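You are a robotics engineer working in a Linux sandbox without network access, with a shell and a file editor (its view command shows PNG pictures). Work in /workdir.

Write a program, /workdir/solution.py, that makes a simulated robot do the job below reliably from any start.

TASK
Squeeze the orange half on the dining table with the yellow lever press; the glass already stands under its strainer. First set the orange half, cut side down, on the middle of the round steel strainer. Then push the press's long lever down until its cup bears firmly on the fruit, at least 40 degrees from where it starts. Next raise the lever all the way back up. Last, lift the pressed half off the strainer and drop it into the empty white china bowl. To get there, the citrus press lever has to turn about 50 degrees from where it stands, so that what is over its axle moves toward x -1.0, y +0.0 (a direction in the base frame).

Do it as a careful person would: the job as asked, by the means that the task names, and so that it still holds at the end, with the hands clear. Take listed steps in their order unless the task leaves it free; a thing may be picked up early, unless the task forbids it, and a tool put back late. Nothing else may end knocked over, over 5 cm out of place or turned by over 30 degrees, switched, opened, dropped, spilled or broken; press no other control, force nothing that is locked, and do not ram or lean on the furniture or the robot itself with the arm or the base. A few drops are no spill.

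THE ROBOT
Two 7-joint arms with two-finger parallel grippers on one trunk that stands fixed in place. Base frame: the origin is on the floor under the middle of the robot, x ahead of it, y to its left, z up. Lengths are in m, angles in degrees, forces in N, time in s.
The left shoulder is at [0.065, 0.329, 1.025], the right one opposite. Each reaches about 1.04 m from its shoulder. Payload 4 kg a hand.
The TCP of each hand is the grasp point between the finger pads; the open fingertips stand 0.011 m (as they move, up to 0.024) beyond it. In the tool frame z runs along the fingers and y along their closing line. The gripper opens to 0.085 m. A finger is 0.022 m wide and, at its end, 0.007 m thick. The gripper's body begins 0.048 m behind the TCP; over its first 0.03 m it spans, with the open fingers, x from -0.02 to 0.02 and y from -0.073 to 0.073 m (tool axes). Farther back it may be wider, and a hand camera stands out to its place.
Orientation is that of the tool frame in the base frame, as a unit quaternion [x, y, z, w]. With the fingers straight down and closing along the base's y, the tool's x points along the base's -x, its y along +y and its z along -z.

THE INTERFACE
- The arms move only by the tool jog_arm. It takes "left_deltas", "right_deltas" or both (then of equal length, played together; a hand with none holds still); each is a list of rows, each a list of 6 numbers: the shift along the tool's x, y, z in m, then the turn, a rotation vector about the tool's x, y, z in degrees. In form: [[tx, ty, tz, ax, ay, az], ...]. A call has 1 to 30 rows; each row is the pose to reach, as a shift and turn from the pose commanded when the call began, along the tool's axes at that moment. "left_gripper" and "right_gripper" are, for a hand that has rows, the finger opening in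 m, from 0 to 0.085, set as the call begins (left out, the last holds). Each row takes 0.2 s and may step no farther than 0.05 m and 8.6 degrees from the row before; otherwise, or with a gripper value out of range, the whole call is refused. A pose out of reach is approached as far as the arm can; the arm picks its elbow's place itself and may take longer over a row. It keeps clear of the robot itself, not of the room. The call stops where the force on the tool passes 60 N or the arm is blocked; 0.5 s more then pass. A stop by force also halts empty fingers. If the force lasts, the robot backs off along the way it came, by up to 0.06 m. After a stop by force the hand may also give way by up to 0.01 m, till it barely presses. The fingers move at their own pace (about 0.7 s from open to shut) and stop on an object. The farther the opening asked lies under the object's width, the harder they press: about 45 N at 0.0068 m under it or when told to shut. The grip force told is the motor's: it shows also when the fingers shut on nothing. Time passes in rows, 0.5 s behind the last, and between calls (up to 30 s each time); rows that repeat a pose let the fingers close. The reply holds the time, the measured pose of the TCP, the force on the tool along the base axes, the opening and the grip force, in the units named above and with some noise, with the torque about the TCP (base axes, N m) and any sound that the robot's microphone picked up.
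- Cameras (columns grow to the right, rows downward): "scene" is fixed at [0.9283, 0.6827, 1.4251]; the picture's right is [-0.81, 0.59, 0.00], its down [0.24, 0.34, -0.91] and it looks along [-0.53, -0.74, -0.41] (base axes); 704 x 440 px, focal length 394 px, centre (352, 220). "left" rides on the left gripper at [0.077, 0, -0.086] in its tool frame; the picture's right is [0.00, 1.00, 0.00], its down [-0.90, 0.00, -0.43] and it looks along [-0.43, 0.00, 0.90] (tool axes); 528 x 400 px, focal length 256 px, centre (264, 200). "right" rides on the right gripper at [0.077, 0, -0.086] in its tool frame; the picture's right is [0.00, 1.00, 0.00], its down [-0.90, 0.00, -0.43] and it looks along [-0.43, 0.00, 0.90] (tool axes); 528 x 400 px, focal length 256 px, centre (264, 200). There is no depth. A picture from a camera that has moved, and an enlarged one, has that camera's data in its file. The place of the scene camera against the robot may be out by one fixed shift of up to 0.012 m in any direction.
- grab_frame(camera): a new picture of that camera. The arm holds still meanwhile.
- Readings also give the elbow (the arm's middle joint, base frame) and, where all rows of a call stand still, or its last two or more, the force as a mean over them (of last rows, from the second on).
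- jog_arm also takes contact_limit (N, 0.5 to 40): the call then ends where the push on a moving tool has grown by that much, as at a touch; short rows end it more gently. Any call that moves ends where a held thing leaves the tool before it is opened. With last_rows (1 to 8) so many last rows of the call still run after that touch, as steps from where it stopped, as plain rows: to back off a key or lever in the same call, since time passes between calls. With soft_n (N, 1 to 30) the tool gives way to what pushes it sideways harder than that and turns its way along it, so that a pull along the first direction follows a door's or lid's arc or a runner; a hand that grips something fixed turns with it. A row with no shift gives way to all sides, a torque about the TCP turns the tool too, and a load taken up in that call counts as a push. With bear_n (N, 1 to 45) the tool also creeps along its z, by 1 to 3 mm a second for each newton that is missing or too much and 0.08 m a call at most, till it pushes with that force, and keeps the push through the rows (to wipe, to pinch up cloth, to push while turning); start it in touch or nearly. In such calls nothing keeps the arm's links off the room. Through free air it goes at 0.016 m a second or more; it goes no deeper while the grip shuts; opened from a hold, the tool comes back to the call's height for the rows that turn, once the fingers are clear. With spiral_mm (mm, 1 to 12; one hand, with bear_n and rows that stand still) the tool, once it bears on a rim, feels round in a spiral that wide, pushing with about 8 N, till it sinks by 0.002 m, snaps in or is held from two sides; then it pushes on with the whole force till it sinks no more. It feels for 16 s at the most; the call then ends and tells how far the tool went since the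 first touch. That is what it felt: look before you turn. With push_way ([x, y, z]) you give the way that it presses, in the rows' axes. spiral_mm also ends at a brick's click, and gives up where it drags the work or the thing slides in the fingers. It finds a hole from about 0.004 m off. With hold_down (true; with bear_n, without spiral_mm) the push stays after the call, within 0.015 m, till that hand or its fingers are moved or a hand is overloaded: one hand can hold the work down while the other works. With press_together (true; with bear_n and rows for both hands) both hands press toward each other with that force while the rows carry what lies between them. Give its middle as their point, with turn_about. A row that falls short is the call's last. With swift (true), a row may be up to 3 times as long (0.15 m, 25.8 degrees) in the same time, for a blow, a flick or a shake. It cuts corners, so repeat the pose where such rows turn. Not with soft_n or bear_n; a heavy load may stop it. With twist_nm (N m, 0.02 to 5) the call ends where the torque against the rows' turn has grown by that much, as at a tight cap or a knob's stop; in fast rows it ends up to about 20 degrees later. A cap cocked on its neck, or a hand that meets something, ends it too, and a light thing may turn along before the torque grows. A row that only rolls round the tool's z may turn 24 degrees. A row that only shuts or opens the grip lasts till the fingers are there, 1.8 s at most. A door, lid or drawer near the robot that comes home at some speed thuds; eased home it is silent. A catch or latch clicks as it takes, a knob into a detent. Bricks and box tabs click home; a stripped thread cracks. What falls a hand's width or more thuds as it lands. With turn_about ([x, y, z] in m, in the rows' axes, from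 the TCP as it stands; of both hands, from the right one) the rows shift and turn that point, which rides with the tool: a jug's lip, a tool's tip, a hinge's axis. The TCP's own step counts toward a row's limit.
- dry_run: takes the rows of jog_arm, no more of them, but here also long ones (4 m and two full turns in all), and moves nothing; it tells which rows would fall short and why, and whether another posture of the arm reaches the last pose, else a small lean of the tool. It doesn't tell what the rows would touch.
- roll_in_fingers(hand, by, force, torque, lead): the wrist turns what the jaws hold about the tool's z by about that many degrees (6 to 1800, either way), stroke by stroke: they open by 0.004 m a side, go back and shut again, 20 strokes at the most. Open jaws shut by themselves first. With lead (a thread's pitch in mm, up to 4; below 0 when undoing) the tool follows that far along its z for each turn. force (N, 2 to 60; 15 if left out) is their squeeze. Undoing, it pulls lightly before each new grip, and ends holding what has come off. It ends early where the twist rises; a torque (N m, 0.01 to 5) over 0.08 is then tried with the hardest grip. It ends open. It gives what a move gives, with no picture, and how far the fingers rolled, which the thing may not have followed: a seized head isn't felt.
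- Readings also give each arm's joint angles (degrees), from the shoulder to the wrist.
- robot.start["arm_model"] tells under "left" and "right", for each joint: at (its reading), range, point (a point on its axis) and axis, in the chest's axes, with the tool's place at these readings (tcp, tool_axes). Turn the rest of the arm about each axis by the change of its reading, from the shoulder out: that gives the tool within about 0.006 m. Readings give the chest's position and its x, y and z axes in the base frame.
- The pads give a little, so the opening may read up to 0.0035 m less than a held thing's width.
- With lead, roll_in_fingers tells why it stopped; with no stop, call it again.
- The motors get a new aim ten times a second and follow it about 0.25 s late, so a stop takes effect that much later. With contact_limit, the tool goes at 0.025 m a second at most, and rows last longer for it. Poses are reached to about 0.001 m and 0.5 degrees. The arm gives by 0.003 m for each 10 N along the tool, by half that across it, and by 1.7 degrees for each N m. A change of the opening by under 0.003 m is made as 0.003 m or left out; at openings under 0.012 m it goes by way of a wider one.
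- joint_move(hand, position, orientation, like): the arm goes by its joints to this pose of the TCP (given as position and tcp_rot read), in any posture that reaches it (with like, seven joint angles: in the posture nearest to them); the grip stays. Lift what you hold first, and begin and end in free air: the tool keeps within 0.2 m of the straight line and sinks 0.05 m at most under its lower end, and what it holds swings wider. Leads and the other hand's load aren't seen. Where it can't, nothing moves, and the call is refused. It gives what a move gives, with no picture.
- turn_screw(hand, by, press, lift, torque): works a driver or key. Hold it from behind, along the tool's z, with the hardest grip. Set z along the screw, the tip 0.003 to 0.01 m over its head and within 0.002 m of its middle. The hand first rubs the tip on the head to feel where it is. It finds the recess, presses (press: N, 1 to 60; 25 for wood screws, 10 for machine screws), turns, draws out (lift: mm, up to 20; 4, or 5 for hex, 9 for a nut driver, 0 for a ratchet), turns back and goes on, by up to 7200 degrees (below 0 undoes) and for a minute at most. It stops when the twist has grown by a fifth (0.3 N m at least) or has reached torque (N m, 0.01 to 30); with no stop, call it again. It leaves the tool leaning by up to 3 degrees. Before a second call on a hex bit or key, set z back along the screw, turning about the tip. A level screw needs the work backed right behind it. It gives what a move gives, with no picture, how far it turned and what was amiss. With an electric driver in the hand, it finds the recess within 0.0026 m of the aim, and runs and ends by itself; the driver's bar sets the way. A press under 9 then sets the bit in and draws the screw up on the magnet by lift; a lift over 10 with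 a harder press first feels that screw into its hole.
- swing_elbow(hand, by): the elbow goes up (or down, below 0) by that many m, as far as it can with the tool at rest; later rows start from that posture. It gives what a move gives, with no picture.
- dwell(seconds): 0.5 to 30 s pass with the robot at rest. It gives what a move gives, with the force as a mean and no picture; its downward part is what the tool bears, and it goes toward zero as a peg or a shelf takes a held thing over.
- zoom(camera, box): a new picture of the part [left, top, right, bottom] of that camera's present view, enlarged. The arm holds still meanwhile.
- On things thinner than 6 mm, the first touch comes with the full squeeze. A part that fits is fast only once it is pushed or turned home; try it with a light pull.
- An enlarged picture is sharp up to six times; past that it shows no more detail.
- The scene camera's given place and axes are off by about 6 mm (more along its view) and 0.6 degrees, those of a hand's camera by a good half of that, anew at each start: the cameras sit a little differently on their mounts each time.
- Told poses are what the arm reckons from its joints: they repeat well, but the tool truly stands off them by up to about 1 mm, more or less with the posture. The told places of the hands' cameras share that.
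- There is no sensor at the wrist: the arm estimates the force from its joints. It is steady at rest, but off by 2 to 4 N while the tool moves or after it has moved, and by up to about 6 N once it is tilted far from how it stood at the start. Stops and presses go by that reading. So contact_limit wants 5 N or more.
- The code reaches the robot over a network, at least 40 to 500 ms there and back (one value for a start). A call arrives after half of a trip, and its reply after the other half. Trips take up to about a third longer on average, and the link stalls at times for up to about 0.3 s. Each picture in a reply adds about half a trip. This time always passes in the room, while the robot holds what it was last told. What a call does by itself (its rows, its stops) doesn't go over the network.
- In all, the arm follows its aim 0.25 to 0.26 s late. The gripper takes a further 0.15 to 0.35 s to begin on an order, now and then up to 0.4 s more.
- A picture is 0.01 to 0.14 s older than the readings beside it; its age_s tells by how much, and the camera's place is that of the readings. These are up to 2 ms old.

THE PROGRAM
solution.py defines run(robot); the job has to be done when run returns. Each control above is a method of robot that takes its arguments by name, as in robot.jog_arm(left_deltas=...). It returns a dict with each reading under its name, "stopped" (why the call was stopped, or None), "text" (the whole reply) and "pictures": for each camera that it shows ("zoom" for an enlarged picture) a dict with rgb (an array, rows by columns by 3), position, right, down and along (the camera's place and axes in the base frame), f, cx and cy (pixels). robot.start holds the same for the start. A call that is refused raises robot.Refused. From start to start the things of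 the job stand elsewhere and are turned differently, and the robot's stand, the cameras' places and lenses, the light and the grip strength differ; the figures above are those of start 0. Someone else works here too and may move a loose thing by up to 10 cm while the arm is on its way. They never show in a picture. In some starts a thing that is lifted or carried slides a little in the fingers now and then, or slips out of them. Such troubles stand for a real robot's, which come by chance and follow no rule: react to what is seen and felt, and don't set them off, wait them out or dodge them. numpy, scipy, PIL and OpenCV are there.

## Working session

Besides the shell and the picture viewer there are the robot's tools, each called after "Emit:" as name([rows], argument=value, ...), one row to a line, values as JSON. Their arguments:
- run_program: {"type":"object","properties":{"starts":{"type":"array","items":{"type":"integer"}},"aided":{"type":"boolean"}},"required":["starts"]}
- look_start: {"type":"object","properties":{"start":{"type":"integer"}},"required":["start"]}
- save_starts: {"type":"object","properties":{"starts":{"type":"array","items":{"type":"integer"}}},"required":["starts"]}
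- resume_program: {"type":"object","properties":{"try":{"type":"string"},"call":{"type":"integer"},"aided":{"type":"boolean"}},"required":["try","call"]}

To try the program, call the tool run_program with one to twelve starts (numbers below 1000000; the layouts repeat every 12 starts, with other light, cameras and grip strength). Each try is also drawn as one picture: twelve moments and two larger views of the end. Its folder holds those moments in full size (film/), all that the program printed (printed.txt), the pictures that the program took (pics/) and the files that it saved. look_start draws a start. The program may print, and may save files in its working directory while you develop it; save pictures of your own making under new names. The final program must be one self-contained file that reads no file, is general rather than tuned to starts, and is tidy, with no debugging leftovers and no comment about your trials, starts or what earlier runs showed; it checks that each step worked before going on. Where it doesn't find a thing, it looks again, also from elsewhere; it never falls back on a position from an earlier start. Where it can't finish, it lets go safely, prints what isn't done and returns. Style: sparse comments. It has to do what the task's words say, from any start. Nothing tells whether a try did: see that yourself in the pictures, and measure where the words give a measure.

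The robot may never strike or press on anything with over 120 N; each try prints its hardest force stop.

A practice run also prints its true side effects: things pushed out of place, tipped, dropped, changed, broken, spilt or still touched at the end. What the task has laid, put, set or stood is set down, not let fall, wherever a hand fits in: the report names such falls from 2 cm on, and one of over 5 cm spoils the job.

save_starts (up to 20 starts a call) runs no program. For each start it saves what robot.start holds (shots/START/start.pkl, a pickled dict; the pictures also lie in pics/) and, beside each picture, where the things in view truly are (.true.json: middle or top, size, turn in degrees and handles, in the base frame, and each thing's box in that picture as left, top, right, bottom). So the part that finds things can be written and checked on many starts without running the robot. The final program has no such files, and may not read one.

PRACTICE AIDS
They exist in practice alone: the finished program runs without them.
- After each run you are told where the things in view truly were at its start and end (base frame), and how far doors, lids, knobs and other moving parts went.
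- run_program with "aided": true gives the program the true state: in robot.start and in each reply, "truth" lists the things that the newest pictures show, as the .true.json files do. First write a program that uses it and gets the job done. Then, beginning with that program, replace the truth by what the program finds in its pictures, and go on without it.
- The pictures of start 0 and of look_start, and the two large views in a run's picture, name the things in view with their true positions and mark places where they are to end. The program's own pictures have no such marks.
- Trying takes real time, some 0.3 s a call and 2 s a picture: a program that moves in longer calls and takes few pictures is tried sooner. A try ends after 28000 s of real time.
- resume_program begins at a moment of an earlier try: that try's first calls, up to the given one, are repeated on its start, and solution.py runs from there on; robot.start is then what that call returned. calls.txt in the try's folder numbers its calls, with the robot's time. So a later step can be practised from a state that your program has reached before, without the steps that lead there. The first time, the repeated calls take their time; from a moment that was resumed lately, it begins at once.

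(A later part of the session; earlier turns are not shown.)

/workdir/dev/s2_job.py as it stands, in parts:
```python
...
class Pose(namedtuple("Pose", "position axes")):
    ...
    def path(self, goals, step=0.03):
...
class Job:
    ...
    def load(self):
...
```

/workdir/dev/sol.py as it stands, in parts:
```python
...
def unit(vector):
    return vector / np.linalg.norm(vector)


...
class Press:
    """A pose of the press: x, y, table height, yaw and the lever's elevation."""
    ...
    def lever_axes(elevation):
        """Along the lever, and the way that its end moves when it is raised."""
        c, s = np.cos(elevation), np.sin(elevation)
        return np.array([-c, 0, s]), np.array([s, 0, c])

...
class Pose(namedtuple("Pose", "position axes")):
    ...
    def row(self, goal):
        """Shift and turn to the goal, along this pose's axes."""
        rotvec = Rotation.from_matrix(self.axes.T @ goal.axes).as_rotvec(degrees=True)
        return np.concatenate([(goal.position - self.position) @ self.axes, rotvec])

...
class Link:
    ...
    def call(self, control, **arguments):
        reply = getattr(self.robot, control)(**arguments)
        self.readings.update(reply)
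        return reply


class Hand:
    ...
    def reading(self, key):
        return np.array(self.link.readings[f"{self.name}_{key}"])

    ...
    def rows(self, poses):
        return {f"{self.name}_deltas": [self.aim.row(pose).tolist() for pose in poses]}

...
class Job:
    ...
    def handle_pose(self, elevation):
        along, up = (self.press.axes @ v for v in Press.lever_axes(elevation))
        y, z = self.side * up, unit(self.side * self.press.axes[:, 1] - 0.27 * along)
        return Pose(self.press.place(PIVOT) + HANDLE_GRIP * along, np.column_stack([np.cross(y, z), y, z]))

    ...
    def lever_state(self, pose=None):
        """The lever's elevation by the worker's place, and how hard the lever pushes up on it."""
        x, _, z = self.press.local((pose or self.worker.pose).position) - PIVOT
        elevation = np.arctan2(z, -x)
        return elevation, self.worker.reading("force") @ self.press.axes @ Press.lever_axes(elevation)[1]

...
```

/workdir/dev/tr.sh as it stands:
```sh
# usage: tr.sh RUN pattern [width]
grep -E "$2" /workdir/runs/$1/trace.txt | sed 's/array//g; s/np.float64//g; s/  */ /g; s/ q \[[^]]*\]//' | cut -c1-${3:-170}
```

Emit:
run_program(starts=[1,2,3,4], aided=true)

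```text
start 1: the program ran to its end; ended at 297 s after 182 calls; force stops 0; side effects: orange half on the floor; picture: runs/023_start1/film.png
truly, at the start (base frame, m): orange half middle [0.499, 0.177, 0.806], turned 140.0 degrees; citrus press strainer top [0.68, -0.07, 0.96], turned -90.0 degrees; citrus press lever middle [0.691, -0.07, 1.131], turned to 0.5 degrees (shut 0.0, open 60.0); china bowl middle [0.677, 0.255, 0.829], turned 93.0 degrees; china lid middle [0.65, 0.46, 0.84], turned -180.0 degrees
truly, at the end (base frame, m): citrus press strainer top [0.68, -0.07, 0.96], turned -90.0 degrees; citrus press lever middle [0.691, -0.07, 1.132], turned to 0.2 degrees (shut 0.0, open 60.0); china bowl middle [0.677, 0.255, 0.829], turned 93.0 degrees; juice glass middle [0.68, -0.07, 0.858], turned -180.0 degrees; citrus press middle [0.66, -0.07, 0.908], turned -90.0 degrees; peach middle [0.962, 0.168, 0.918], turned 85.0 degrees; peach middle [1.014, 0.155, 0.968], turned -85.0 degrees; peach middle [0.987, 0.238, 0.917], turned 72.0 degrees; china lid middle [0.65, 0.46, 0.84], turned -180.0 degrees; peach middle [1.038, 0.23, 0.976], turned 62.0 degrees; peach middle [1.013, 0.109, 0.915], turned -40.0 degrees
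truly, parts that move: citrus press lever turns from 0 (shut) to 60 (open) degrees: 0.5 at the start, 0.1 to 60 on the way, 0.2 at the end
Stopped: the orange half was not found. Not done: put the pressed half into the bowl.

start 2: the program ran to its end; ended at 317 s after 179 calls; force stops 0; side effects: none; picture: runs/023_start2/film.png
truly, at the start (base frame, m): orange half middle [0.505, 0.115, 0.806], turned 20.0 degrees; citrus press strainer top [0.68, -0.07, 0.96], turned -90.0 degrees; citrus press lever middle [0.691, -0.07, 1.131], turned to 0.5 degrees (shut 0.0, open 60.0); china bowl middle [0.699, 0.239, 0.829], turned -9.0 degrees; china lid middle [0.65, 0.46, 0.84], turned -180.0 degrees
truly, at the end (base frame, m): orange half middle [0.696, 0.236, 0.808], turned -55.0 degrees; citrus press strainer top [0.689, -0.071, 0.96], turned -89.0 degrees; citrus press lever middle [0.697, -0.071, 1.129], turned to 2.4 degrees (shut 0.0, open 60.0); china bowl middle [0.699, 0.239, 0.829], turned -9.0 degrees; juice glass middle [0.689, -0.07, 0.858], turned -178.0 degrees; citrus press middle [0.669, -0.071, 0.908], turned -89.0 degrees; china lid middle [0.65, 0.46, 0.84], turned -180.0 degrees; peach middle [0.962, 0.168, 0.918], turned 85.0 degrees; peach middle [0.987, 0.238, 0.917], turned 72.0 degrees; peach middle [1.014, 0.155, 0.968], turned -85.0 degrees; peach middle [1.038, 0.23, 0.976], turned 62.0 degrees; peach middle [1.013, 0.109, 0.915], turned -40.0 degrees; peach middle [1.036, 0.178, 0.901], turned -49.0 degrees; terracotta bowl middle [1.035, 0.18, 0.902], turned -168.0 degrees
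truly, parts that move: citrus press lever turns from 0 (shut) to 60 (open) degrees: 0.5 at the start, 0.5 to 60 on the way, 2.4 at the end

start 3: the program ran to its end; ended at 245 s after 164 calls; force stops 0; side effects: none; picture: runs/023_start3/film.png
truly, at the start (base frame, m): orange half middle [0.522, 0.283, 0.806], turned -56.0 degrees; citrus press strainer top [0.68, -0.07, 0.96], turned -90.0 degrees; citrus press lever middle [0.691, -0.07, 1.131], turned to 0.5 degrees (shut 0.0, open 60.0); china bowl middle [0.725, 0.169, 0.829], turned -87.0 degrees; china lid middle [0.65, 0.46, 0.84], turned -180.0 degrees
truly, at the end (base frame, m): orange half middle [0.722, 0.172, 0.808], turned 115.0 degrees; citrus press strainer top [0.68, -0.07, 0.96], turned -90.0 degrees; citrus press lever middle [0.691, -0.07, 1.132], turned to 0.1 degrees (shut 0.0, open 60.0); china bowl middle [0.725, 0.169, 0.829], turned -87.0 degrees; juice glass middle [0.68, -0.07, 0.858], turned -180.0 degrees; citrus press middle [0.66, -0.07, 0.908], turned -90.0 degrees; peach middle [0.962, 0.168, 0.918], turned 85.0 degrees; peach middle [0.988, 0.238, 0.917], turned 72.0 degrees; peach middle [1.013, 0.155, 0.968], turned -85.0 degrees; china lid middle [0.65, 0.46, 0.84], turned -180.0 degrees; peach middle [1.013, 0.109, 0.915], turned -40.0 degrees; peach middle [1.038, 0.23, 0.976], turned 62.0 degrees; peach middle [1.036, 0.178, 0.901], turned -49.0 degrees; terracotta bowl middle [1.035, 0.18, 0.902], turned -168.0 degrees; wooden riser middle [1.035, 0.18, 0.824], turned -180.0 degrees; peach middle [1.058, 0.248, 0.91], turned -156.0 degrees
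truly, parts that move: citrus press lever turns from 0 (shut) to 60 (open) degrees: 0.5 at the start, -0 to 60 on the way, 0.1 at the end

start 4: the program ran to its end; ended at 137 s after 70 calls; force stops 0; side effects: orange half on the floor; picture: runs/023_start4/film.png
truly, at the start (base frame, m): orange half middle [0.509, 0.108, 0.806], turned -98.0 degrees; citrus press strainer top [0.68, -0.17, 0.96], turned -90.0 degrees; citrus press lever middle [0.691, -0.17, 1.131], turned to 0.5 degrees (shut 0.0, open 60.0); china bowl middle [0.701, 0.049, 0.829], turned -10.0 degrees; china lid middle [0.65, 0.36, 0.84], turned -180.0 degrees; juice glass middle [0.68, -0.17, 0.858], turned 180.0 degrees
truly, at the end (base frame, m): orange half middle [-0.044, -1.129, 0.016], turned -38.0 degrees; citrus press strainer top [0.68, -0.17, 0.96], turned -90.0 degrees; citrus press lever middle [0.691, -0.17, 1.131], turned to 0.6 degrees (shut 0.0, open 60.0); china bowl middle [0.702, 0.049, 0.829], turned -10.0 degrees; juice glass middle [0.68, -0.17, 0.858], turned 180.0 degrees; citrus press middle [0.66, -0.17, 0.908], turned -90.0 degrees; peach middle [0.962, 0.068, 0.918], turned 85.0 degrees; peach middle [1.013, 0.055, 0.968], turned -85.0 degrees; peach middle [0.987, 0.138, 0.917], turned 72.0 degrees; china lid middle [0.65, 0.36, 0.84], turned -180.0 degrees; peach middle [1.038, 0.13, 0.976], turned 62.0 degrees; peach middle [1.013, 0.009, 0.915], turned -40.0 degrees
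truly, parts that move: citrus press lever turns from 0 (shut) to 60 (open) degrees: 0.5 at the start, 0.5 to 0.6 on the way, 0.6 at the end
Stopped: the orange half was not found. Not done: set the orange half on the strainer; push the lever down; raise the lever; put the pressed half into the bowl.
```

```bash
cd /workdir; python dev/story.py 023_start1 023_start2 023_start3 023_start4; grep SCRAMBLE runs/023_start[14]/trace.txt
```

```text
023_start1: see(0.499 0.175 0.790 t1 e2 t0) pinch#12:25N DROP0 see(0.581 -0.043 0.811 t0 e1 t0) none none see(0.581 -0.042 0.810 t1 e1 t0) none none see(0.581 -0.042 0.810 t0 e1 t0) none none see(0.581 -0.042 0.810 t0 e1 t0) none none see(0.581 -0.042 0.810 t0 e1 t0) pinch#64:31N DROP1 thud none see(0.543 0.046 0.821 t145 e1 t143) pinch#81:31N set_on_plate#84 see(0.593 -0.068 0.810 t0 e1 t0) pinch#102:31N set_on_strainer#107 see(0.680 -0.072 0.960 t0 e1 t0) steady_press#121 release_press#145 see(0.680 -0.071 0.959 t2 e2 t0) pinch#164:30N DROP1 thud none none none none none
023_start2: see(0.506 0.114 0.788 t0 e2 t0) pinch#15:22N LOST#18 thud DROP0 none see(0.565 -0.114 0.810 t0 e0 t0) pinch#35:22N DROP0 see(0.537 -0.059 0.810 t0 e1 t0) pinch#53:22N set_on_strainer#58 see(0.682 -0.070 0.960 t1 e1 t0) steady_press#71 FORCE#94 FORCE#100 release_press#108 see(0.688 -0.072 0.958 t2 e1 t0) pinch#130:22N LOST#131 none none see(0.662 -0.073 0.964 t4 e1 t7) pinch#148:23N DROP1 thud none see(0.497 -0.146 0.818 t165 e1 t165) pinch#169:22N set_in_bowl#173 see(0.704 0.237 0.794 t0 e8 t157)
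023_start3: see(0.522 0.286 0.788 t0 e3 t0) short pinch#14:26N DROP0 thud see(0.570 0.079 0.792 t0 e2 t0) pinch#29:26N LOST#30 see(0.574 0.080 0.791 t2 e3 t0) pinch#39:27N LOST#40 see(0.571 0.083 0.791 t3 e3 t0) pinch#49:26N DROP0 thud see(0.549 -0.119 0.810 t1 e2 t0) pinch#64:26N set_on_strainer#69 see(0.681 -0.068 0.962 t1 e2 t0) steady_press#82 release_press#106 see(0.680 -0.069 0.960 t1 e1 t0) see(0.682 -0.068 0.960 t2 e3 t0) none see(0.674 -0.069 0.962 t2 e6 t0) pinch#138:29N DROP1 see(0.554 -0.071 0.839 t156 e2 t157) pinch#154:25N set_in_bowl#158 see(0.731 0.170 0.795 t0 e9 t164)
023_start4: see(0.510 0.107 0.791 t0 e1 t0) pinch#14:24N DROP1 see(0.605 -0.006 0.790 t1 e1 t0) see(0.605 -0.006 0.790 t1 e1 t0) pinch#35:24N set_on_plate#38 see(0.587 -0.170 0.810 t0 e1 t0) pinch#52:25N short DROP1 thud none none none none none
runs/023_start1/trace.txt:SCRAMBLE 0 [ 0.579 -0.043  0.911]
runs/023_start1/trace.txt:SCRAMBLE 1 [0.564 0.072 0.983]
runs/023_start1/trace.txt:SCRAMBLE 1 [0.527 0.075 0.958]
runs/023_start4/trace.txt:SCRAMBLE 1 [ 0.547 -0.044  0.902]
runs/023_start4/trace.txt:SCRAMBLE 1 [ 0.527 -0.218  0.945]
```

```bash
cd /workdir; sh dev/tr.sh 023_start1 "." 150 | awk '$1==20{p=1} p{print} $1==32{exit}' ; echo; sh dev/tr.sh 023_start2 "." 190 | awk '$1==76{p=1} p{print} $1==149{exit}' | grep -v "find_bowl\|find_in_bowl\| pic " | sed 's/stopped in row//; s/([a-z]* hand)//' | cut -c1-135
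```

```text
20 pic 7 right search<load
21 pic 8 left search<load
 find_bowl (None, [0.677, 0.255, 0.829]) 0.05s
 find_fruit (([ 0.581, -0.043, 0.811]), 0.3, 'err', (([-0.8, 0.1, 0.8]), 0)) 0.73s
23 45.4 l travel<pick 6 [0.5782, -0.0427, 0.8827] F [1.6, -1.6, -0.3] w 0.0851 0.0 
24 pic 9 left confirm_fruit<pick
 fit_fruit ((([ 0.569, -0.039, 0.82 ]), 0.9, 'err', (([-12.8, 4.2, 10.3]), 0)), ([0.27])) 0.01s
25 pic 10 right search<load
26 pic 11 left search<load
 find_bowl (None, [0.677, 0.255, 0.829]) 0.06s
 find_fruit None 0.85s
27 49.7 l travel<search 12 [0.4208, 0.109, 1.1115] F [-0.9, -1.0, -1.3] w 0.0851 0.1 
28 pic 12 left search<load
 find_bowl (([0.678, 0.256, 0.79 ]), [0.677, 0.255, 0.829]) 0.05s
 find_in_bowl None 0.01s
 find_fruit None 1.03s
29 53.0 l travel<search 7 [0.4194, -0.0497, 1.0893] F [1.0, 0.9, -0.3] w 0.0851 0.0 
30 pic 13 left search<load
 find_bowl (None, [0.677, 0.255, 0.829]) 0.06s
 find_fruit (([ 0.581, -0.042, 0.81 ]), 0.6, 'err', (([-0.5, 0.8, -0.2]), 0)) 0.26s
32 56.2 l travel<pick 10 [0.5792, -0.0433, 0.8838] F [2.2, -0.8, -1.1] w 0.0851 0.0 

76 130.9 l bear_down<steady_press 1 [0.5535, -0.0231, 0.8361] F [-6.1, 3.7, 23.9] w 0.0 14.6 
77 134.8 r travel<grip_handle 11 [0.6195, -0.1758, 1.28] F [3.1, 0.3, 0.6] w 0.0853 0.0 
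 fit_press ((([ 0.68 , -0.072, 0.959]), ([-0.3, 59.3]), 'err', ([-0.2, -1.5, -0.5]), 0.7), {'base': 0.06, 'funnel': 0.0, 'hub': 0.88, '
79 136.7 r grip_handle<squeeze 3 [0.6242, -0.119, 1.2673] F [2.7, -1.8, -0.6] w 0.0853 0.1 
80 140.2 r grip_handle<squeeze 13 [0.6324, -0.0718, 1.2559] F [3.8, -0.7, -0.4] w 0.0853 0.1 
81 142.5 r grip_handle<squeeze 4 [0.6323, -0.0713, 1.256] F [0.5, -0.3, 1.1] w 0.0255 23.9 
82 148.0 r swing<push_down 24 [0.5218, -0.0711, 1.122] F [9.4, 1.9, 17.8] w 0.0265 23.7 ('oF', [-5.9, 3.1, 23.7]) 
 lever 39.8 force 19.9
 lever 39.8 force 19.9
83 149.2 r swing<push_down 2 [0.5173, -0.0709, 1.109] F [7.7, 1.3, 17.7] w 0.0265 24.4 ('oF', [-5.7, 3.3, 23.9]) 
 lever 42.8 force 19.2
84 150.3 r swing<push_down 2 [0.5137, -0.0712, 1.0962] F [5.5, -1.2, 18.4] w 0.0265 23.9 ('oF', [-6.1, 3.7, 24.1]) 
 lever 45.8 force 19.2
85 151.5 r swing<push_down 2 [0.5107, -0.0711, 1.0826] F [6.2, 1.7, 18.3] w 0.0265 24.4 ('oF', [-5.2, 2.6, 22.9]) 
 lever 48.8 force 19.2
86 152.7 r swing<push_down 2 [0.5083, -0.0711, 1.0687] F [5.7, -1.2, 18.6] w 0.0265 23.9 ('oF', [-5.3, 3.1, 23.3]) 
 lever 52.0 force 19.2
87 153.9 r swing<push_down 2 [0.5068, -0.0712, 1.0558] F [2.2, -1.9, 19.1] w 0.0265 24.1 ('oF', [-5.8, 3.6, 24.0]) 
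 lever 54.8 force 19.2
88 155.1 r swing<push_down 2 [0.5059, -0.0712, 1.0438] F [2.0, -1.3, 20.8] w 0.0265 23.4 ('oF', [-5.5, 2.8, 23.4]) 
 lever 57.5 force 20.9
89 156.3 r swing<push_down 2 [0.5059, -0.0712, 1.0355] F [2.3, -0.1, 29.8] w 0.0268 24.2 ('oF', [-5.3, 2.7, 23.0]) 
 lever 59.3 force 29.8
90 157.3 r swing<push_down 1 [0.5062, -0.0709, 1.0321] F [2.0, 0.9, 38.4] w 0.0273 24.0 ('oF', [-5.1, 2.5, 22.7]) 
 lever 60.1 force 38.4
91 158.3 r swing<push_down 1 [0.5065, -0.0708, 1.032] F [1.7, 1.7, 45.6] w 0.0276 23.8 ('oF', [-5.2, 2.7, 22.7]) 
 lever 60.1 force 45.6
92 161.6 r push_down<squeeze 0 [0.5066, -0.0708, 1.032] F [1.6, 1.6, 45.8] w 0.0276 23.6 
 lever 60.1 force 45.8
93 168.4 r swing<raise_lever 30 [0.5702, -0.0699, 1.2036] F [-4.8, -1.7, -21.3] w 0.0281 23.8 ('oF', [-6.1, 3.3, 24.0]) 
94 169.8 r swing<raise_lever 2 [0.5855, -0.0704, 1.2208] F [3.5, -0.2, -4.3] w 0.0273 23.9 ('oF', [-2.2, -0.5, -0.3])  2 : the arm was 
95 171.4 r swing<raise_lever 4 [0.5855, -0.0705, 1.2207] F [6.5, -0.4, 2.2] w 0.0273 23.9 ('oF', [-2.4, -0.2, 0.3]) 
96 172.7 l bear_down<swing 3 [0.5542, -0.0236, 0.836] F [-6.1, 3.2, 13.7] w 0.0 19.8 ('oF', [7.8, 1.6, 2.8]) 
97 173.9 l bear_down<swing 2 [0.5541, -0.0235, 0.836] F [-7.3, 4.8, 21.1] w 0.0 14.4 ('oF', [8.0, 2.7, 2.6]) 
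98 174.9 l bear_down<swing 1 [0.5541, -0.0235, 0.8359] F [-8.2, 5.7, 24.4] w 0.0 14.0 ('oF', [8.1, 2.6, 2.5]) 
99 176.2 r swing<raise_lever 3 [0.5861, -0.0698, 1.22] F [-11.3, -4.9, -13.5] w 0.0276 24.0 ('oF', [-7.8, 5.8, 24.0]) 
 lever 13.6 force -17.5
 lever 13.6 force -17.5
100 179.2 r swing<raise_lever 8 [0.6237, -0.0705, 1.2466] F [16.5, 2.7, 3.9] w 0.0273 24.4 ('oF', [-2.8, 0.7, 2.8])  8 : the arm was bl
101 180.8 r swing<raise_lever 4 [0.6235, -0.0705, 1.2465] F [16.3, 2.8, 3.7] w 0.0273 23.5 ('oF', [-2.8, 0.9, 3.3]) 
102 182.2 l bear_down<swing 3 [0.555, -0.0235, 0.8361] F [-5.0, 4.6, 15.0] w 0.0 19.4 ('oF', [16.5, 2.7, 3.3]) 
103 183.4 l bear_down<swing 2 [0.5549, -0.0235, 0.8361] F [-6.4, 6.4, 21.4] w 0.0 19.5 ('oF', [16.5, 2.7, 3.0]) 
104 184.3 l bear_down<swing 1 [0.5549, -0.0235, 0.8361] F [-7.3, 7.5, 24.6] w 0.0 19.5 ('oF', [16.4, 2.7, 2.9]) 
105 185.6 r swing<raise_lever 2 [0.6238, -0.0705, 1.2466] F [-6.2, -5.8, -14.9] w 0.0273 23.7 ('oF', [-6.4, 7.2, 23.6]) 
 lever 3.4 force -13.3
106 186.8 r swing<raise_lever 2 [0.6355, -0.0708, 1.2517] F [-9.6, -7.0, -17.4] w 0.0281 23.9 ('oF', [-2.2, 2.0, 20.3]) 
 lever 0.5 force -17.1
107 187.8 r swing<raise_lever 1 [0.6371, -0.0712, 1.2526] F [-10.4, -7.4, -16.7] w 0.0281 24.0 ('oF', [-2.0, 2.1, 20.4]) 
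 lever 0.1 force -17.3
108 189.6 r release_press<squeeze 5 [0.6364, -0.0711, 1.2524] F [15.4, 1.8, 2.3] w 0.0281 24.0 
109 193.7 r release_press<squeeze 4 [0.6361, -0.0708, 1.2536] F [4.2, 0.1, -0.2] w 0.0853 0.1 
110 195.9 r release_press<squeeze 7 [0.6228, -0.1753, 1.2805] F [3.3, -2.1, 0.9] w 0.0853 0.0 
111 197.0 r release_press<squeeze 2 [0.6277, -0.1771, 1.2815] F [3.3, -0.6, 0.0] w 0.0853 0.1 
112 199.2 l release_press<squeeze 7 [0.5585, -0.0261, 0.8476] F [-2.6, 0.2, -1.7] w 0.0 19.1 
113 201.2 l release_press<squeeze 6 [0.4956, 0.0237, 0.9627] F [-0.5, -0.2, 0.0] w 0.0 19.3 
114 203.6 l release_press<squeeze 4 [0.4958, 0.0235, 0.9625] F [-0.6, -0.4, 0.0] w 0.0853 0.0 
115 206.6 r travel<release_press 11 [0.5577, -0.3097, 1.029] F [2.6, -1.0, -0.8] w 0.0853 0.1 
116 208.8 l travel<release_press 7 [0.5607, -0.0714, 1.0383] F [-0.8, -0.9, -1.6] w 0.0853 0.1 
 fit_press ((([ 0.69 , -0.071, 0.96 ]), ([ 1.1, 57.8]), 'err', ([ 0.4, 0. , -0.3]), 2.2), {'base': 0.74, 'funnel': 0.41, 'hub': 0.43, '
 find_fruit (([ 0.688, -0.072, 0.958]), 1.5, 'err', (([-0.2, 0.5, -0.6]), 0)) 0.83s
122 213.3 l travel<pick 4 [0.6432, -0.073, 1.0245] F [-0.3, 0.1, -0.2] w 0.0853 0.0 
 fit_fruit ((([ 0.688, -0.072, 0.958]), 2.7, 'err', (([ 0.4, 0.3, -0.7]), 0)), ([0.59, 0.65])) 0.01s
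125 215.8 l pick<unload 2 [0.66, -0.0724, 1.0073] F [-1.0, -1.0, 0.0] w 0.0811 0.1 
126 218.3 l pick<unload 9 [0.6852, -0.0728, 0.982] F [-0.6, 0.2, 0.4] w 0.0809 0.1 
127 220.2 l pinch<pick 4 [0.6851, -0.0726, 0.9826] F [-0.8, -0.6, 0.1] w 0.0663 15.1 
128 221.8 l pinch<pick 4 [0.685, -0.0726, 0.9826] F [-0.8, -0.4, -0.2] w 0.0655 22.1 
129 223.4 l pinch<pick 4 [0.685, -0.0726, 0.9826] F [-0.8, -0.4, -0.3] w 0.0655 22.0 
130 224.9 l pinch<pick 4 [0.685, -0.0726, 0.9826] F [-0.9, -0.4, -0.3] w 0.0655 22.0 
131 227.0 l pick<unload 7 [0.6424, -0.073, 1.0249] F [-0.1, -0.2, 0.0] w 0.0541 1.4  7 : the held thing left the tool; the commanded po
132 229.2 l empty_hand<unload 4 [0.6425, -0.073, 1.0252] F [0.0, -0.2, -0.2] w 0.0853 0.0 
 find_fruit None 0.83s
135 233.8 l travel<search 11 [0.4265, 0.1033, 1.1095] F [-0.3, -1.0, 0.5] w 0.0853 0.1 
 find_fruit None 1.05s
137 237.5 l travel<search 7 [0.4297, -0.0566, 1.0895] F [-1.1, 1.4, 0.5] w 0.0853 0.0 
 find_fruit (([ 0.662, -0.073, 0.964]), 3.7, 'err', (([-0.3, 0.8, 0.9]), 7)) 1.13s
140 242.1 l travel<pick 9 [0.6289, -0.0412, 1.025] F [-0.9, -0.1, 1.3] w 0.0853 0.1 
 fit_fruit ((([ 0.661, -0.074, 0.964]), 6.7, 'err', (([ 0.2, -0.4, 0.4]), 7)), ([0.62, 0.67])) 0.01s
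143 244.5 l pick<unload 2 [0.6418, -0.0557, 1.0077] F [-1.3, 0.7, 0.0] w 0.0811 0.1 
144 247.1 l pick<unload 9 [0.6593, -0.0722, 0.9817] F [-2.6, 0.1, -0.5] w 0.0811 0.0 
145 249.6 l pinch<pick 4 [0.6587, -0.0726, 0.9825] F [-2.2, 0.6, -0.9] w 0.0671 18.7 
146 251.2 l pinch<pick 4 [0.6587, -0.0725, 0.9826] F [-2.0, 0.5, -0.8] w 0.0668 22.4 
147 252.8 l pinch<pick 4 [0.6587, -0.0725, 0.9826] F [-2.0, 0.6, -0.7] w 0.0668 22.4 
148 254.3 l pinch<pick 4 [0.6587, -0.0725, 0.9826] F [-1.9, 0.5, -0.7] w 0.0668 22.7 
149 256.7 l pick<unload 7 [0.6287, -0.044, 1.0251] F [-1.0, -1.9, -1.3] w 0.0668 22.7 
```

```bash
cd /workdir; grep -c "blocked\|was bl" runs/0[12]*/trace.txt | grep -v ":0"; grep -E "^(92|93|94|95|99|100|101|105|106) " runs/023_start2/trace.txt | sed 's/oF.*\])//' | cut -c1-260; sh dev/tr.sh 014_start2 "swing<raise" 150; sed -n 92,102p runs/023_start2/calls.txt
```

```text
runs/014_start2/trace.txt:2
runs/023_start2/trace.txt:2
92 161.6 r push_down<squeeze 0 [0.5066, -0.0708, 1.032] F [1.6, 1.6, 45.8] w 0.0276 23.6 q [-50, 101, -96, 121, 63, 8, 129]   
93 168.4 r swing<raise_lever 30 [0.5702, -0.0699, 1.2036] F [-4.8, -1.7, -21.3] w 0.0281 23.8 q [-41, 70, -108, 86, 24, 45, 88] ('  
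94 169.8 r swing<raise_lever 2 [0.5855, -0.0704, 1.2208] F [3.5, -0.2, -4.3] w 0.0273 23.9 q [-39, 68, -108, 80, 22, 48, 87] (' stopped in row 2 (right hand): the arm was blocked; the commanded pose is now the measured 
95 171.4 r swing<raise_lever 4 [0.5855, -0.0705, 1.2207] F [6.5, -0.4, 2.2] w 0.0273 23.9 q [-39, 68, -108, 80, 22, 49, 87] ('  
99 176.2 r swing<raise_lever 3 [0.5861, -0.0698, 1.22] F [-11.3, -4.9, -13.5] w 0.0276 24.0 q [-39, 69, -107, 81, 22, 47, 86] ('  
100 179.2 r swing<raise_lever 8 [0.6237, -0.0705, 1.2466] F [16.5, 2.7, 3.9] w 0.0273 24.4 q [-33, 66, -105, 66, 18, 58, 82] (' stopped in row 8 (right hand): the arm was blocked; the commanded pose is now the measured 
101 180.8 r swing<raise_lever 4 [0.6235, -0.0705, 1.2465] F [16.3, 2.8, 3.7] w 0.0273 23.5 q [-33, 66, -105, 66, 18, 58, 82] ('  
105 185.6 r swing<raise_lever 2 [0.6238, -0.0705, 1.2466] F [-6.2, -5.8, -14.9] w 0.0273 23.7 q [-34, 66, -105, 68, 18, 55, 82] ('  
106 186.8 r swing<raise_lever 2 [0.6355, -0.0708, 1.2517] F [-9.6, -7.0, -17.4] w 0.0281 23.9 q [-32, 66, -104, 62, 17, 60, 80] ('  
58 110.5 r swing<raise_lever 30 [0.5713, -0.0706, 1.2053] F [-5.2, -0.8, -19.8] w 0.0276 24.0 ('oF', [-6.4, 5.6, 23.4]) 
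59 111.8 r swing<raise_lever 2 [0.5837, -0.071, 1.2194] F [2.6, -1.2, -5.3] w 0.0273 23.9 ('oF', [-1.3, -0.7, 0.5]) stopped in row 2 (right hand): the
60 113.4 r swing<raise_lever 4 [0.5836, -0.0709, 1.2193] F [5.0, 0.2, 0.9] w 0.0273 23.4 ('oF', [-1.6, -0.3, 0.5]) 
64 118.4 r swing<raise_lever 4 [0.5849, -0.0699, 1.2185] F [-10.8, -4.6, -13.3] w 0.0276 24.1 ('oF', [-6.6, 6.0, 24.3]) 
65 121.3 r swing<raise_lever 8 [0.6163, -0.07, 1.2448] F [1.8, -0.6, -0.5] w 0.0276 24.0 ('oF', [-3.0, 0.7, 2.8]) stopped in row 8 (right hand): the a
66 122.9 r swing<raise_lever 4 [0.6164, -0.07, 1.2448] F [0.1, -0.4, 0.3] w 0.0276 23.4 ('oF', [-2.7, 0.2, 2.3]) 
70 127.8 r swing<raise_lever 3 [0.6233, -0.07, 1.2484] F [-14.9, -4.5, -9.6] w 0.0268 23.7 ('oF', [-9.1, 7.1, 25.7]) 
71 128.9 r swing<raise_lever 2 [0.6355, -0.07, 1.256] F [-16.7, -3.9, -8.3] w 0.0268 23.8 ('oF', [-9.1, 7.0, 25.6]) 
92 161.6 s dwell
93 168.4 s jog_arm
94 169.8 s jog_arm
95 171.4 s jog_arm
96 172.7 s jog_arm
97 173.9 s jog_arm
98 174.9 s jog_arm
99 176.2 s jog_arm
100 179.2 s jog_arm
101 180.8 s jog_arm
102 182.2 s jog_arm
```

```bash
cd /workdir; cat > dev/lev.py <<'E'
import sys,re,numpy as np
for run in sys.argv[1:]:
    out=[]
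    for l in open(f'/workdir/runs/{run}/trace.txt'):
        m=re.match(r"(\d+) ([\d.]+) r (swing<\S+|push_down\S+|release_press\S+) (\d+) \[(.*?)\] F \[(.*?)\]",l)
        if m:
            p=np.array(m[5].split(','),float); F=np.array(m[6].split(','),float)
            e=np.arctan2(p[2]-1.033,0.765-p[0]); t=F@[np.sin(e),0,np.cos(e)]; r=F@[-np.cos(e),0,np.sin(e)]
            if 'push_down<' in m[3] or 'raise' in m[3] or int(m[4])>10: out.append('%s:%.1f° r%.0f F%.0f/%.0f%s'%(m[4],60-np.degrees(e),1000*np.hypot(p[2]-1.033,0.765-p[0]),t,r,' STOP' if 'stopped' in l else ''))
    print(run,' | '.join(out))
E
python dev/lev.py 020_start7 020_start13 020_start22 022_start0 023_start1 023_start2 023_start3 014_start2 012_start2 014_start5 014_start9 014_start11 015_start20 015_start21 015_start23
```

```text
020_start7 24:41.5° r261 F6/2 | 0:60.2° r261 F34/1 | 30:11.0° r261 F-9/-1 | 1:9.1° r261 F-11/-0 | 6:0.1° r261 F-12/-5
020_start13 24:41.5° r261 F10/1 | 0:60.1° r260 F38/5 | 30:11.9° r259 F-9/2 | 1:10.1° r259 F-9/2 | 6:0.2° r259 F-8/1
020_start22 24:40.9° r262 F14/1 | 0:60.0° r261 F41/2 | 30:13.0° r261 F-9/-1 | 2:9.5° r261 F-11/1 | 6:0.0° r261 F-12/1
022_start0 24:41.5° r260 F10/-2 | 0:60.0° r259 F41/-1 | 30:11.3° r260 F-9/-2 | 1:9.4° r260 F-8/-2 | 6:0.2° r260 F-8/-1
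023_start1 24:41.7° r261 F9/-4 | 0:60.1° r260 F36/-8 | 30:11.2° r261 F-7/-1 | 1:9.5° r262 F-9/-0 | 6:0.2° r261 F-10/-7
023_start2 24:39.9° r259 F20/-3 | 0:60.2° r258 F46/-2 | 30:18.8° r259 F-19/-10 | 2:13.7° r260 F-0/-6 STOP | 4:13.7° r260 F6/-3 | 3:13.7° r259 F-17/-2 | 8:3.5° r256 F16/-6 STOP | 4:3.5° r256 F16/-6 | 2:3.5° r256 F-13/-9 | 2:0.6° r254 F-17/-10 | 1:0.2° r254 F-17/-9
023_start3 24:41.3° r262 F5/1 | 0:60.0° r261 F36/2 | 30:12.6° r262 F-10/-3 | 2:9.1° r262 F-8/-3 | 6:-0.0° r262 F-10/-1
014_start2 24:40.2° r259 F20/-1 | 0:60.2° r259 F46/0 | 30:18.3° r259 F-18/-9 | 2:14.2° r260 F-2/-6 STOP | 4:14.2° r260 F4/-3 | 4:14.2° r259 F-17/-2 | 8:5.1° r259 F1/-1 STOP | 4:5.1° r259 F0/0 | 3:3.3° r258 F-18/0 | 2:0.1° r258 F-19/1
012_start2 24:40.3° r259 F20/1 | 0:60.2° r259 F45/1 | 30:14.3° r260 F-19/-8 | 2:10.7° r260 F-20/-8 | 6:-0.2° r260 F-21/-6
014_start5 24:41.6° r261 F9/2 | 0:60.2° r260 F37/1 | 30:11.5° r261 F-9/-1 | 1:9.5° r261 F-8/-0 | 6:0.3° r261 F-10/-0
014_start9 24:40.1° r261 F21/3 | 0:60.0° r260 F47/2 | 30:15.3° r261 F-14/4 | 2:10.5° r261 F-13/2 | 6:-0.1° r261 F-16/0
014_start11 24:40.9° r259 F18/3 | 0:61.0° r260 F45/6 | 30:13.7° r257 F-10/4 | 2:10.1° r257 F-11/6 | 6:0.0° r257 F-13/4
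015_start20 
015_start21 
015_start23 
```

```bash
cd /workdir; cat > dev/x1.py <<'E'

def run(robot):
    np.set_printoptions(precision=4, suppress=True, linewidth=200)
    job = Job(robot); h = job.worker; link = job.link
    job.press = Press([0.68, -0.071, 0.79, 0, 1.04])
    h.aim = job.handle_pose(np.radians(-5.7))
    for a in range(60, 0, -6):
        start = job.lever_state(h.aim)[0]; e = np.radians(60 - a)
        poses = [job.handle_pose(x) for x in np.linspace(start, e, 5)[1:]]
        r = link.call('jog_arm', **h.rows(poses + [poses[-1]]))
        h.aim = poses[-1]
        el, f = job.lever_state()
        print(a, '%.1f F%.0f' % (60 - np.degrees(el), f), 'gap', (h.aim.row(h.pose) * [1000, 1000, 1000, 1, 1, 1]).round(1), 'T', h.reading('torque'), h.reading('joint angles').round(), h.reading('elbow').round(2), r['stopped'])
        if r['stopped']: print(r['text']); break
E
cat dev/sol.py dev/x1.py > solution.py
```

```text
(no output)
```

Emit:
resume_program(try="023_start2", call=92, aided=true)

```text
start 2: the program ran to its end; ended at 179 s after 10 calls; force stops 0; side effects: citrus is still touched; citrus lever is still touched; picture: runs/024_start2/film.png
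truly, at the start (base frame, m): orange half middle [0.505, 0.115, 0.806], turned 20.0 degrees; citrus press strainer top [0.68, -0.07, 0.96], turned -90.0 degrees; citrus press lever middle [0.691, -0.07, 1.131], turned to 0.5 degrees (shut 0.0, open 60.0); china bowl middle [0.699, 0.239, 0.829], turned -9.0 degrees; china lid middle [0.65, 0.46, 0.84], turned -180.0 degrees
truly, at the end (base frame, m): orange half middle [0.681, -0.071, 0.975], turned -15.0 degrees; citrus press strainer top [0.68, -0.07, 0.96], turned -90.0 degrees; citrus press lever middle [0.672, -0.07, 1.113], turned to 12.8 degrees (shut 0.0, open 60.0); china bowl middle [0.699, 0.239, 0.829], turned -9.0 degrees; citrus press middle [0.66, -0.07, 0.907], turned -90.0 degrees; juice glass middle [0.68, -0.07, 0.858], turned 180.0 degrees
truly, parts that move: citrus press lever turns from 0 (shut) to 60 (open) degrees: 0.5 at the start, 0.5 to 60 on the way, 12.8 at the end
60 60.0 F-2 gap [-0.5 -0.2 -0.1 -0.5 -0.3  0.1] T [-0.15  0.1   0.  ] [-51.  97. -95. 121.  59.   8. 123.] [ 0.32 -0.66  0.98] None
54 56.5 F-23 gap [ -1.2 -11.3   0.4   0.4  -0.3  -0.4] T [-0.24 -0.58  0.12] [-50.  91. -96. 120.  55.   9. 118.] [ 0.32 -0.66  1.02] None
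48 50.9 F-22 gap [ -1.  -12.9   0.5   0.6  -0.1  -0.5] T [-0.28 -0.61  0.17] [-50.  87. -99. 118.  50.  12. 112.] [ 0.32 -0.66  1.05] None
42 45.1 F-21 gap [ -1.2 -14.1   0.5   1.   -0.1  -0.7] T [-0.21 -0.53  0.16] [ -50.   83. -102.  115.   45.   16.  107.] [ 0.32 -0.66  1.08] None
36 39.3 F-21 gap [ -1.3 -14.7   0.9   1.4   0.2  -0.6] T [-0.14 -0.72  0.06] [ -49.   80. -105.  111.   40.   21.  102.] [ 0.32 -0.65  1.1 ] None
30 34.3 F-20 gap [ -1.8 -19.6   1.    2.2   0.   -0.7] T [-0.33 -0.79  0.07] [ -47.   77. -106.  106.   35.   27.   98.] [ 0.33 -0.64  1.12] None
24 29.4 F-19 gap [ -2.  -24.3   1.5   3.1   0.   -1. ] T [-0.34 -0.63  0.1 ] [ -46.   75. -108.  100.   31.   33.   95.] [ 0.33 -0.63  1.14] None
18 24.2 F-17 gap [ -2.1 -28.1   1.6   3.9   0.   -0.9] T [-0.41 -0.67  0.31] [ -44.   72. -108.   93.   28.   39.   92.] [ 0.34 -0.61  1.16] None
12 18.7 F-19 gap [ -2.5 -30.3   1.6   4.3  -0.1  -1.2] T [-0.29 -0.53  0.  ] [ -41.   70. -108.   85.   24.   46.   88.] [ 0.35 -0.6   1.17] None
6 12.9 F-19 gap [ -2.4 -30.9   1.7   4.6  -0.1  -1.2] T [-0.1  -0.53  0.21] [ -38.   68. -107.   77.   21.   52.   85.] [ 0.36 -0.58  1.19] None
```

```bash
cd /workdir; python - <<'E'
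import pickle,numpy as np
from scipy.spatial.transform import Rotation as R
np.set_printoptions(precision=2,suppress=True,linewidth=200)
s=pickle.load(open('shots/2/start.pkl','rb')); M=s['arm_model']['right']
print(type(M), M.keys() if isinstance(M,dict) else len(M))
J=M['joints'] if 'joints' in M else None
print(J[0] if J else M)
def fk(q):
    Rm=np.eye(3); t=np.zeros(3); ax=[]; pt=[]
    for j,a in zip(J,q):
        p=Rm@j['point']+t; u=Rm@j['axis']; ax.append(u); pt.append(p)
        Q=R.from_rotvec(np.radians(a-j['at'])*u).as_matrix(); Rm=Q@Rm; t=Q@(t-p)+p
    return np.array(ax),np.array(pt),Rm@M['tcp']+t
for q,e,F in (([-50,101,-96,121,63,8,129],0,46),([-50,91,-96,120,55,9,118],3.5,-23),([-50,83,-102,115,45,16,107],15,-21),([-49,80,-105,111,40,21,102],21,-21),([-47,77,-106,106,35,27,98],26,-20),([-46,75,-108,100,31,33,95],31,-19),([-44,72,-108,93,28,39,92],36,-17),([-41,70,-108,85,24,46,88],41,-19),([-38,68,-107,77,21,52,85],47,-19)):
    ax,pt,p=fk(q); f=F*np.array([np.sin(np.radians(e)),0,np.cos(np.radians(e))])
    print(p+[0,0,1.025],np.einsum('ij,ij->i',ax,np.cross(p-pt,f)),'grav1kg@-0.12',np.einsum('ij,ij->i',ax,np.cross(p+0.12*(pt[5]-p)/np.linalg.norm(pt[5]-p)-pt,[0,0,-9.8]))[4:6], round(np.linalg.norm(pt[5]-p),3))
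E
grep -E "swing" runs/012_start2/trace.txt | tail -4 | cut -c1-220; for r in 020_start7 014_start9 022_start0 023_start3; do grep -E "swing<raise" runs/$r/trace.txt | head -1| grep -o "q \[[^]]*\]"; done
```

```text
<class 'dict'> dict_keys(['at', 'range', 'point', 'axis', 'slides', 'tcp', 'tool_axes'])
{'at': [-70.39, 25.21, -101.63, 89.81, 24.69, 95.13, 149.9], 'range': [[-175.0, 175.0], [-126.0, 126.0], [-175.0, 175.0], [2.0, 145.0], [-175.0, 175.0], [-117.0, 117.0], [-175.0, 175.0]], 'point': [[0.06, -0.33, -0.1284], [0.0549, -0.3318, 0.0], [0.079, -0.4183, 0.1903], [0.106, -0.4979, 0.3834], [0.2825, -0.3889, 0.4045], [0.3737, -0.3359, 0.4139], [0.3734, -0.3356, 0.2465]], 'axis': [[0.0, 0.0, 1.0], [0.942, 0.3356, 0.0], [-0.1429, 0.4012, -0.9048], [-0.4873, 0.7672, 0.4171], [-0.8619, -0.4992, -0.0888], [-0.5013, 0.8653, 0.0011], [0.0011, -0.0007, 1.0]], 'slides': [False, False, False, False, False, False, False], 'tcp': [0.3733, -0.3355, 0.1044], 'tool_axes': [[-1.0, 0.0002, 0.0011], [0.0002, 1.0, 0.0007], [-0.0011, 0.0007, -1.0]]}
83 135.1 r swing<push_down 1 [0.5063, -0.0708, 1.0323] F [-1.3, 0.2, 45.4] w 0.0273 24.2 q [-51, 98, -93, 121, 43, 6, 147] ('oF', [-3.4, 4.2, 22.8])  
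85 145.1 r swing<raise_lever 30 [0.5838, -0.0709, 1.2188] F [-8.6, -5.4, -19.0] w 0.026 24.1 q [-43, 63, -98, 85, 4, 40, 104] ('oF', [-4.7, 5.4, 24.2])  
86 146.3 r swing<raise_lever 2 [0.5957, -0.0708, 1.2297] F [-9.6, -5.8, -19.1] w 0.026 24.1 q [-42, 62, -97, 80, 3, 44, 101] ('oF', [-4.7, 5.2, 24.0])  
87 148.3 r swing<raise_lever 6 [0.6358, -0.0708, 1.2583] F [-15.0, -7.7, -15.6] w 0.026 24.3 q [-34, 60, -92, 63, 0, 57, 92] ('oF', [-4.2, 5.1, 23.6])  
q [-45, 71, -110, 81, 21, 49, 90]
q [-46, 71, -110, 84, 22, 48, 91]
q [-49, 72, -110, 79, 18, 55, 94]
q [-41, 69, -108, 84, 24, 43, 88]Traceback (most recent call last):
  File "<stdin>", line 15, in <module>
  File "<stdin>", line 10, in fk
TypeError: 'NoneType' object is not iterable
```

```bash
cd /workdir; cat > dev/arm.py <<'E'
import pickle,numpy as np
from scipy.spatial.transform import Rotation as R
np.set_printoptions(precision=2,suppress=True,linewidth=200)
M=pickle.load(open('/workdir/shots/2/start.pkl','rb'))['arm_model']['right']
def fk(q):
    Rm=np.eye(3); t=np.zeros(3); ax=[]; pt=[]
    for k,a in enumerate(q):
        p=Rm@M['point'][k]+t; u=Rm@M['axis'][k]; ax.append(u); pt.append(p)
        Q=R.from_rotvec(np.radians(a-M['at'][k])*u).as_matrix(); Rm=Q@Rm; t=Q@(t-p)+p
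    return np.array(ax),np.array(pt),Rm@M['tcp']+t
if __name__=='__main__':
  for q,e,F in (([-50,101,-96,121,63,8,129],0,46),([-50,91,-96,120,55,9,118],3.5,-23),([-50,83,-102,115,45,16,107],15,-21),([-49,80,-105,111,40,21,102],21,-21),([-47,77,-106,106,35,27,98],26,-20),([-46,75,-108,100,31,33,95],31,-19),([-44,72,-108,93,28,39,92],36,-17),([-41,70,-108,85,24,46,88],41,-19),([-38,68,-107,77,21,52,85],47,-19),([-43,63,-98,85,4,40,104],46,-21),([-34,60,-92,63,0,57,92],60,-21)):
    ax,pt,p=fk(q); f=F*np.array([np.sin(np.radians(e)),0,np.cos(np.radians(e))])
    print(p+[0,0,1.025],np.einsum('ij,ij->i',ax,np.cross(p-pt,f)),'grav',np.einsum('ij,ij->i',ax,np.cross(p+0.12*(pt[5]-p)/np.linalg.norm(pt[5]-p)-pt,[0,0,-9.8*1.7]))[4:6], round(np.linalg.norm(pt[5]-p),3))
E
python dev/arm.py
```

```text
[ 0.51 -0.07  1.04] [  0.    -4.05 -23.56   2.99  -1.09 -11.92   0.  ] grav [0.24 2.64] 0.31
[ 0.51 -0.07  1.05] [ 0.37  1.97 11.98  1.42  0.55  6.21 -0.  ] grav [0.27 2.66] 0.31
[ 0.52 -0.07  1.1 ] [ 1.39  1.74 10.12  5.7   0.58  6.15 -0.  ] grav [0.48 2.63] 0.31
[ 0.52 -0.07  1.13] [ 1.94  1.63  9.31  7.44  0.58  6.29 -0.  ] grav [0.64 2.57] 0.31
[ 0.53 -0.07  1.14] [ 2.32  1.57  8.09  8.19  0.59  6.04 -0.  ] grav [0.86 2.46] 0.31
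[ 0.54 -0.07  1.16] [ 2.53  1.45  6.81  8.49  0.52  5.79 -0.  ] grav [1.09 2.38] 0.31
[ 0.56 -0.07  1.18] [ 2.57  1.35  5.24  8.05  0.35  5.21 -0.  ] grav [1.29 2.29] 0.31
[ 0.57 -0.07  1.2 ] [ 3.23  1.41  4.79  9.21  0.32  5.83 -0.  ] grav [1.57 2.15] 0.31
[ 0.59 -0.07  1.22] [ 3.6   1.15  3.53  9.29  0.09  5.84 -0.  ] grav [1.79 2.04] 0.31
[ 0.59 -0.07  1.22] [ 3.95  0.88  3.68 11.03  1.07  6.28 -0.  ] grav [1.73 1.55] 0.31
[ 0.64 -0.07  1.26] [ 4.64  0.05  0.52 10.16  0.31  6.49 -0.  ] grav [2.29 1.42] 0.31
```

```bash
cd /workdir; python dev/lev.py 012_start10 020_start22 012_start0 012_start4 012_start6 012_start8 | cut -c1-90; cat > dev/t10.py <<'E'
import sys; sys.path.insert(0,'/workdir/dev')
import numpy as np, sol as V
np.set_printoptions(precision=0,suppress=True,linewidth=200)
S=np.array([0.065,-0.329,1.025]); L1,L2,L3=0.421,0.314,0.31
for yp in (-0.07,-0.17):
  for slant in (0.27,0.0,0.6):
    print('press y',yp,'slant',slant)
    for e in (0,15,30,45,58):
        al,up=V.Press.lever_axes(np.radians(e)); p=np.array([0.765,yp,1.033])+0.26*al; z=V.unit(V.Y-slant*al); W=p-L3*z
        d=np.linalg.norm(W-S); u=(W-S)/d; a=(L1**2-L2**2+d*d)/(2*d); r=np.sqrt(L1**2-a*a)
        out=V.unit(np.cross(u,V.Z)); top=np.cross(out,u); row=[]
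        for psi in (-40,-20,0,20,40,60,80):
            E=S+a*u+r*(np.cos(np.radians(psi))*out+np.sin(np.radians(psi))*top); f=V.unit(W-E); j6=V.unit(np.cross(f,z))
            g=np.cross(0.19*z,[0,0,-9.8*1.7]); m=np.cross(L3*z,up)
            cap=lambda s:min((9-np.sign(s*m@j)*(g@j))/abs(m@j) for j in (f,j6))
            row.append('%.2f:%3.0f/%3.0f'%(E[2],min(cap(1),99),min(cap(-1),99)))
        print(' ',e,'  '.join(row))
E
python dev/t10.py
```

```text
012_start10 
020_start22 24:40.9° r262 F14/1 | 0:60.0° r261 F41/2 | 30:13.0° r261 F-9/-1 | 2:9.5° r261 
012_start0 
012_start4 24:40.3° r262 F22/5 | 0:60.1° r261 F49/5 | 30:14.0° r262 F-19/1 | 2:10.5° r262 
012_start6 24:42.2° r262 F7/3 | 0:60.0° r261 F35/3 | 30:11.4° r261 F-5/2 | 1:9.7° r261 F-6
012_start8 24:40.9° r259 F13/-1 | 0:60.2° r258 F39/-0 | 30:11.2° r260 F-10/-3 | 1:9.4° r26
press y -0.07 slant 0.27
  0 0.83: 40/ 19  0.93: 40/ 20  1.03: 99/ 99  1.14: 40/ 20  1.23: 40/ 19  1.30: 40/ 19  1.33: 40/ 20
  15 0.91: 40/ 19  1.00: 39/ 19  1.10: 42/ 25  1.20: 86/ 55  1.29: 57/ 31  1.35: 54/ 29  1.39: 50/ 29
  30 0.98: 43/ 21  1.06: 40/ 20  1.15: 38/ 22  1.24: 58/ 57  1.32: 59/ 40  1.38: 45/ 29  1.41: 39/ 23
  45 1.04: 45/ 22  1.11: 40/ 21  1.19: 36/ 22  1.26: 36/ 29  1.33: 44/ 41  1.38: 50/ 28  1.40: 43/ 23
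  58 1.09: 45/ 24  1.14: 40/ 23  1.21: 36/ 23  1.27: 33/ 25  1.32: 34/ 30  1.36: 35/ 36  1.38: 37/ 30
press y -0.07 slant 0.0
  0 0.85: 48/ 28  0.93: 65/ 45  1.03: 66/ 45  1.13: 66/ 45  1.21: 49/ 29  1.28: 44/ 24  1.31: 43/ 22
  15 0.90: 40/ 22  0.98: 44/ 29  1.08: 68/ 46  1.17: 56/ 37  1.25: 49/ 31  1.32: 45/ 29  1.35: 45/ 29
  30 0.95: 38/ 20  1.03: 38/ 24  1.12: 45/ 38  1.20: 55/ 34  1.28: 45/ 26  1.34: 39/ 23  1.37: 37/ 22
  45 1.00: 38/ 21  1.07: 36/ 23  1.15: 36/ 29  1.22: 42/ 38  1.29: 50/ 27  1.34: 43/ 23  1.36: 40/ 21
  58 1.04: 38/ 22  1.10: 35/ 23  1.16: 33/ 26  1.23: 34/ 31  1.28: 36/ 35  1.33: 38/ 28  1.35: 40/ 25
press y -0.07 slant 0.6
  0 0.83: 44/ 24  0.93: 60/ 39  1.03: 69/ 49  1.14: 59/ 38  1.23: 44/ 23  1.30: 40/ 20  1.34: 39/ 19
  15 0.94: 54/ 30  1.03: 60/ 42  1.13: 79/ 60  1.23: 49/ 34  1.32: 39/ 19  1.38: 43/ 21  1.41: 47/ 24
  30 1.03: 47/ 32  1.10: 57/ 32  1.19: 58/ 30  1.27: 42/ 21  1.35: 99/ 99  1.40: 64/ 47  1.43: 46/ 30
  45 1.09: 43/ 29  1.15: 52/ 27  1.22: 45/ 23  1.30: 38/ 21  1.36: 36/ 27  1.40: 43/ 41  1.43: 52/ 31
  58 1.14: 40/ 28  1.19: 47/ 26  1.25: 42/ 23  1.30: 37/ 23  1.35: 34/ 24  1.39: 34/ 28  1.41: 35/ 32
press y -0.17 slant 0.27
  0 0.84: 44/ 23  0.93: 54/ 34  1.03: 84/ 64  1.13: 56/ 36  1.22: 44/ 24  1.29: 42/ 21  1.33: 41/ 21
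  15 0.91: 39/ 20  1.00: 40/ 23  1.10: 60/ 48  1.19: 65/ 45  1.28: 54/ 36  1.34: 48/ 32  1.38: 46/ 31
  30 0.98: 39/ 20  1.06: 37/ 21  1.15: 40/ 28  1.23: 59/ 41  1.31: 48/ 29  1.37: 41/ 24  1.40: 38/ 22
  45 1.04: 40/ 21  1.11: 37/ 21  1.18: 35/ 24  1.26: 37/ 32  1.32: 44/ 32  1.37: 46/ 24  1.40: 41/ 21
  58 1.09: 41/ 23  1.14: 37/ 22  1.20: 34/ 24  1.26: 33/ 27  1.32: 34/ 31  1.35: 35/ 33  1.38: 37/ 28
press y -0.17 slant 0.0
  0 0.85: 54/ 34  0.94: 51/ 31  1.03: 50/ 29  1.13: 51/ 30  1.21: 53/ 33  1.27: 47/ 27  1.30: 44/ 24
  15 0.90: 42/ 25  0.98: 49/ 35  1.08: 52/ 31  1.17: 46/ 26  1.25: 43/ 25  1.31: 42/ 25  1.34: 43/ 27
  30 0.96: 37/ 22  1.03: 39/ 27  1.11: 47/ 35  1.20: 48/ 26  1.27: 41/ 22  1.33: 38/ 21  1.36: 38/ 21
  45 1.01: 36/ 22  1.07: 35/ 24  1.14: 36/ 30  1.22: 41/ 31  1.28: 48/ 24  1.33: 42/ 22  1.35: 41/ 21
  58 1.05: 37/ 22  1.10: 34/ 24  1.16: 33/ 27  1.22: 33/ 31  1.28: 35/ 33  1.32: 37/ 28  1.34: 39/ 26
press y -0.17 slant 0.6
  0 0.83: 40/ 19  0.93: 41/ 20  1.03: 99/ 99  1.14: 40/ 20  1.23: 39/ 19  1.30: 39/ 19  1.34: 39/ 19
  15 0.94: 44/ 22  1.02: 44/ 22  1.12: 42/ 20  1.22: 57/ 32  1.31: 50/ 27  1.38: 50/ 27  1.41: 51/ 27
  30 1.02: 47/ 24  1.10: 44/ 22  1.18: 39/ 20  1.27: 42/ 30  1.34: 70/ 50  1.40: 49/ 32  1.43: 41/ 24
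  45 1.09: 48/ 24  1.15: 43/ 22  1.22: 38/ 21  1.29: 36/ 23  1.35: 38/ 32  1.40: 46/ 34  1.43: 46/ 25
  58 1.14: 46/ 25  1.19: 42/ 23  1.25: 38/ 23  1.30: 35/ 23  1.35: 34/ 26  1.39: 34/ 30  1.40: 35/ 34
```

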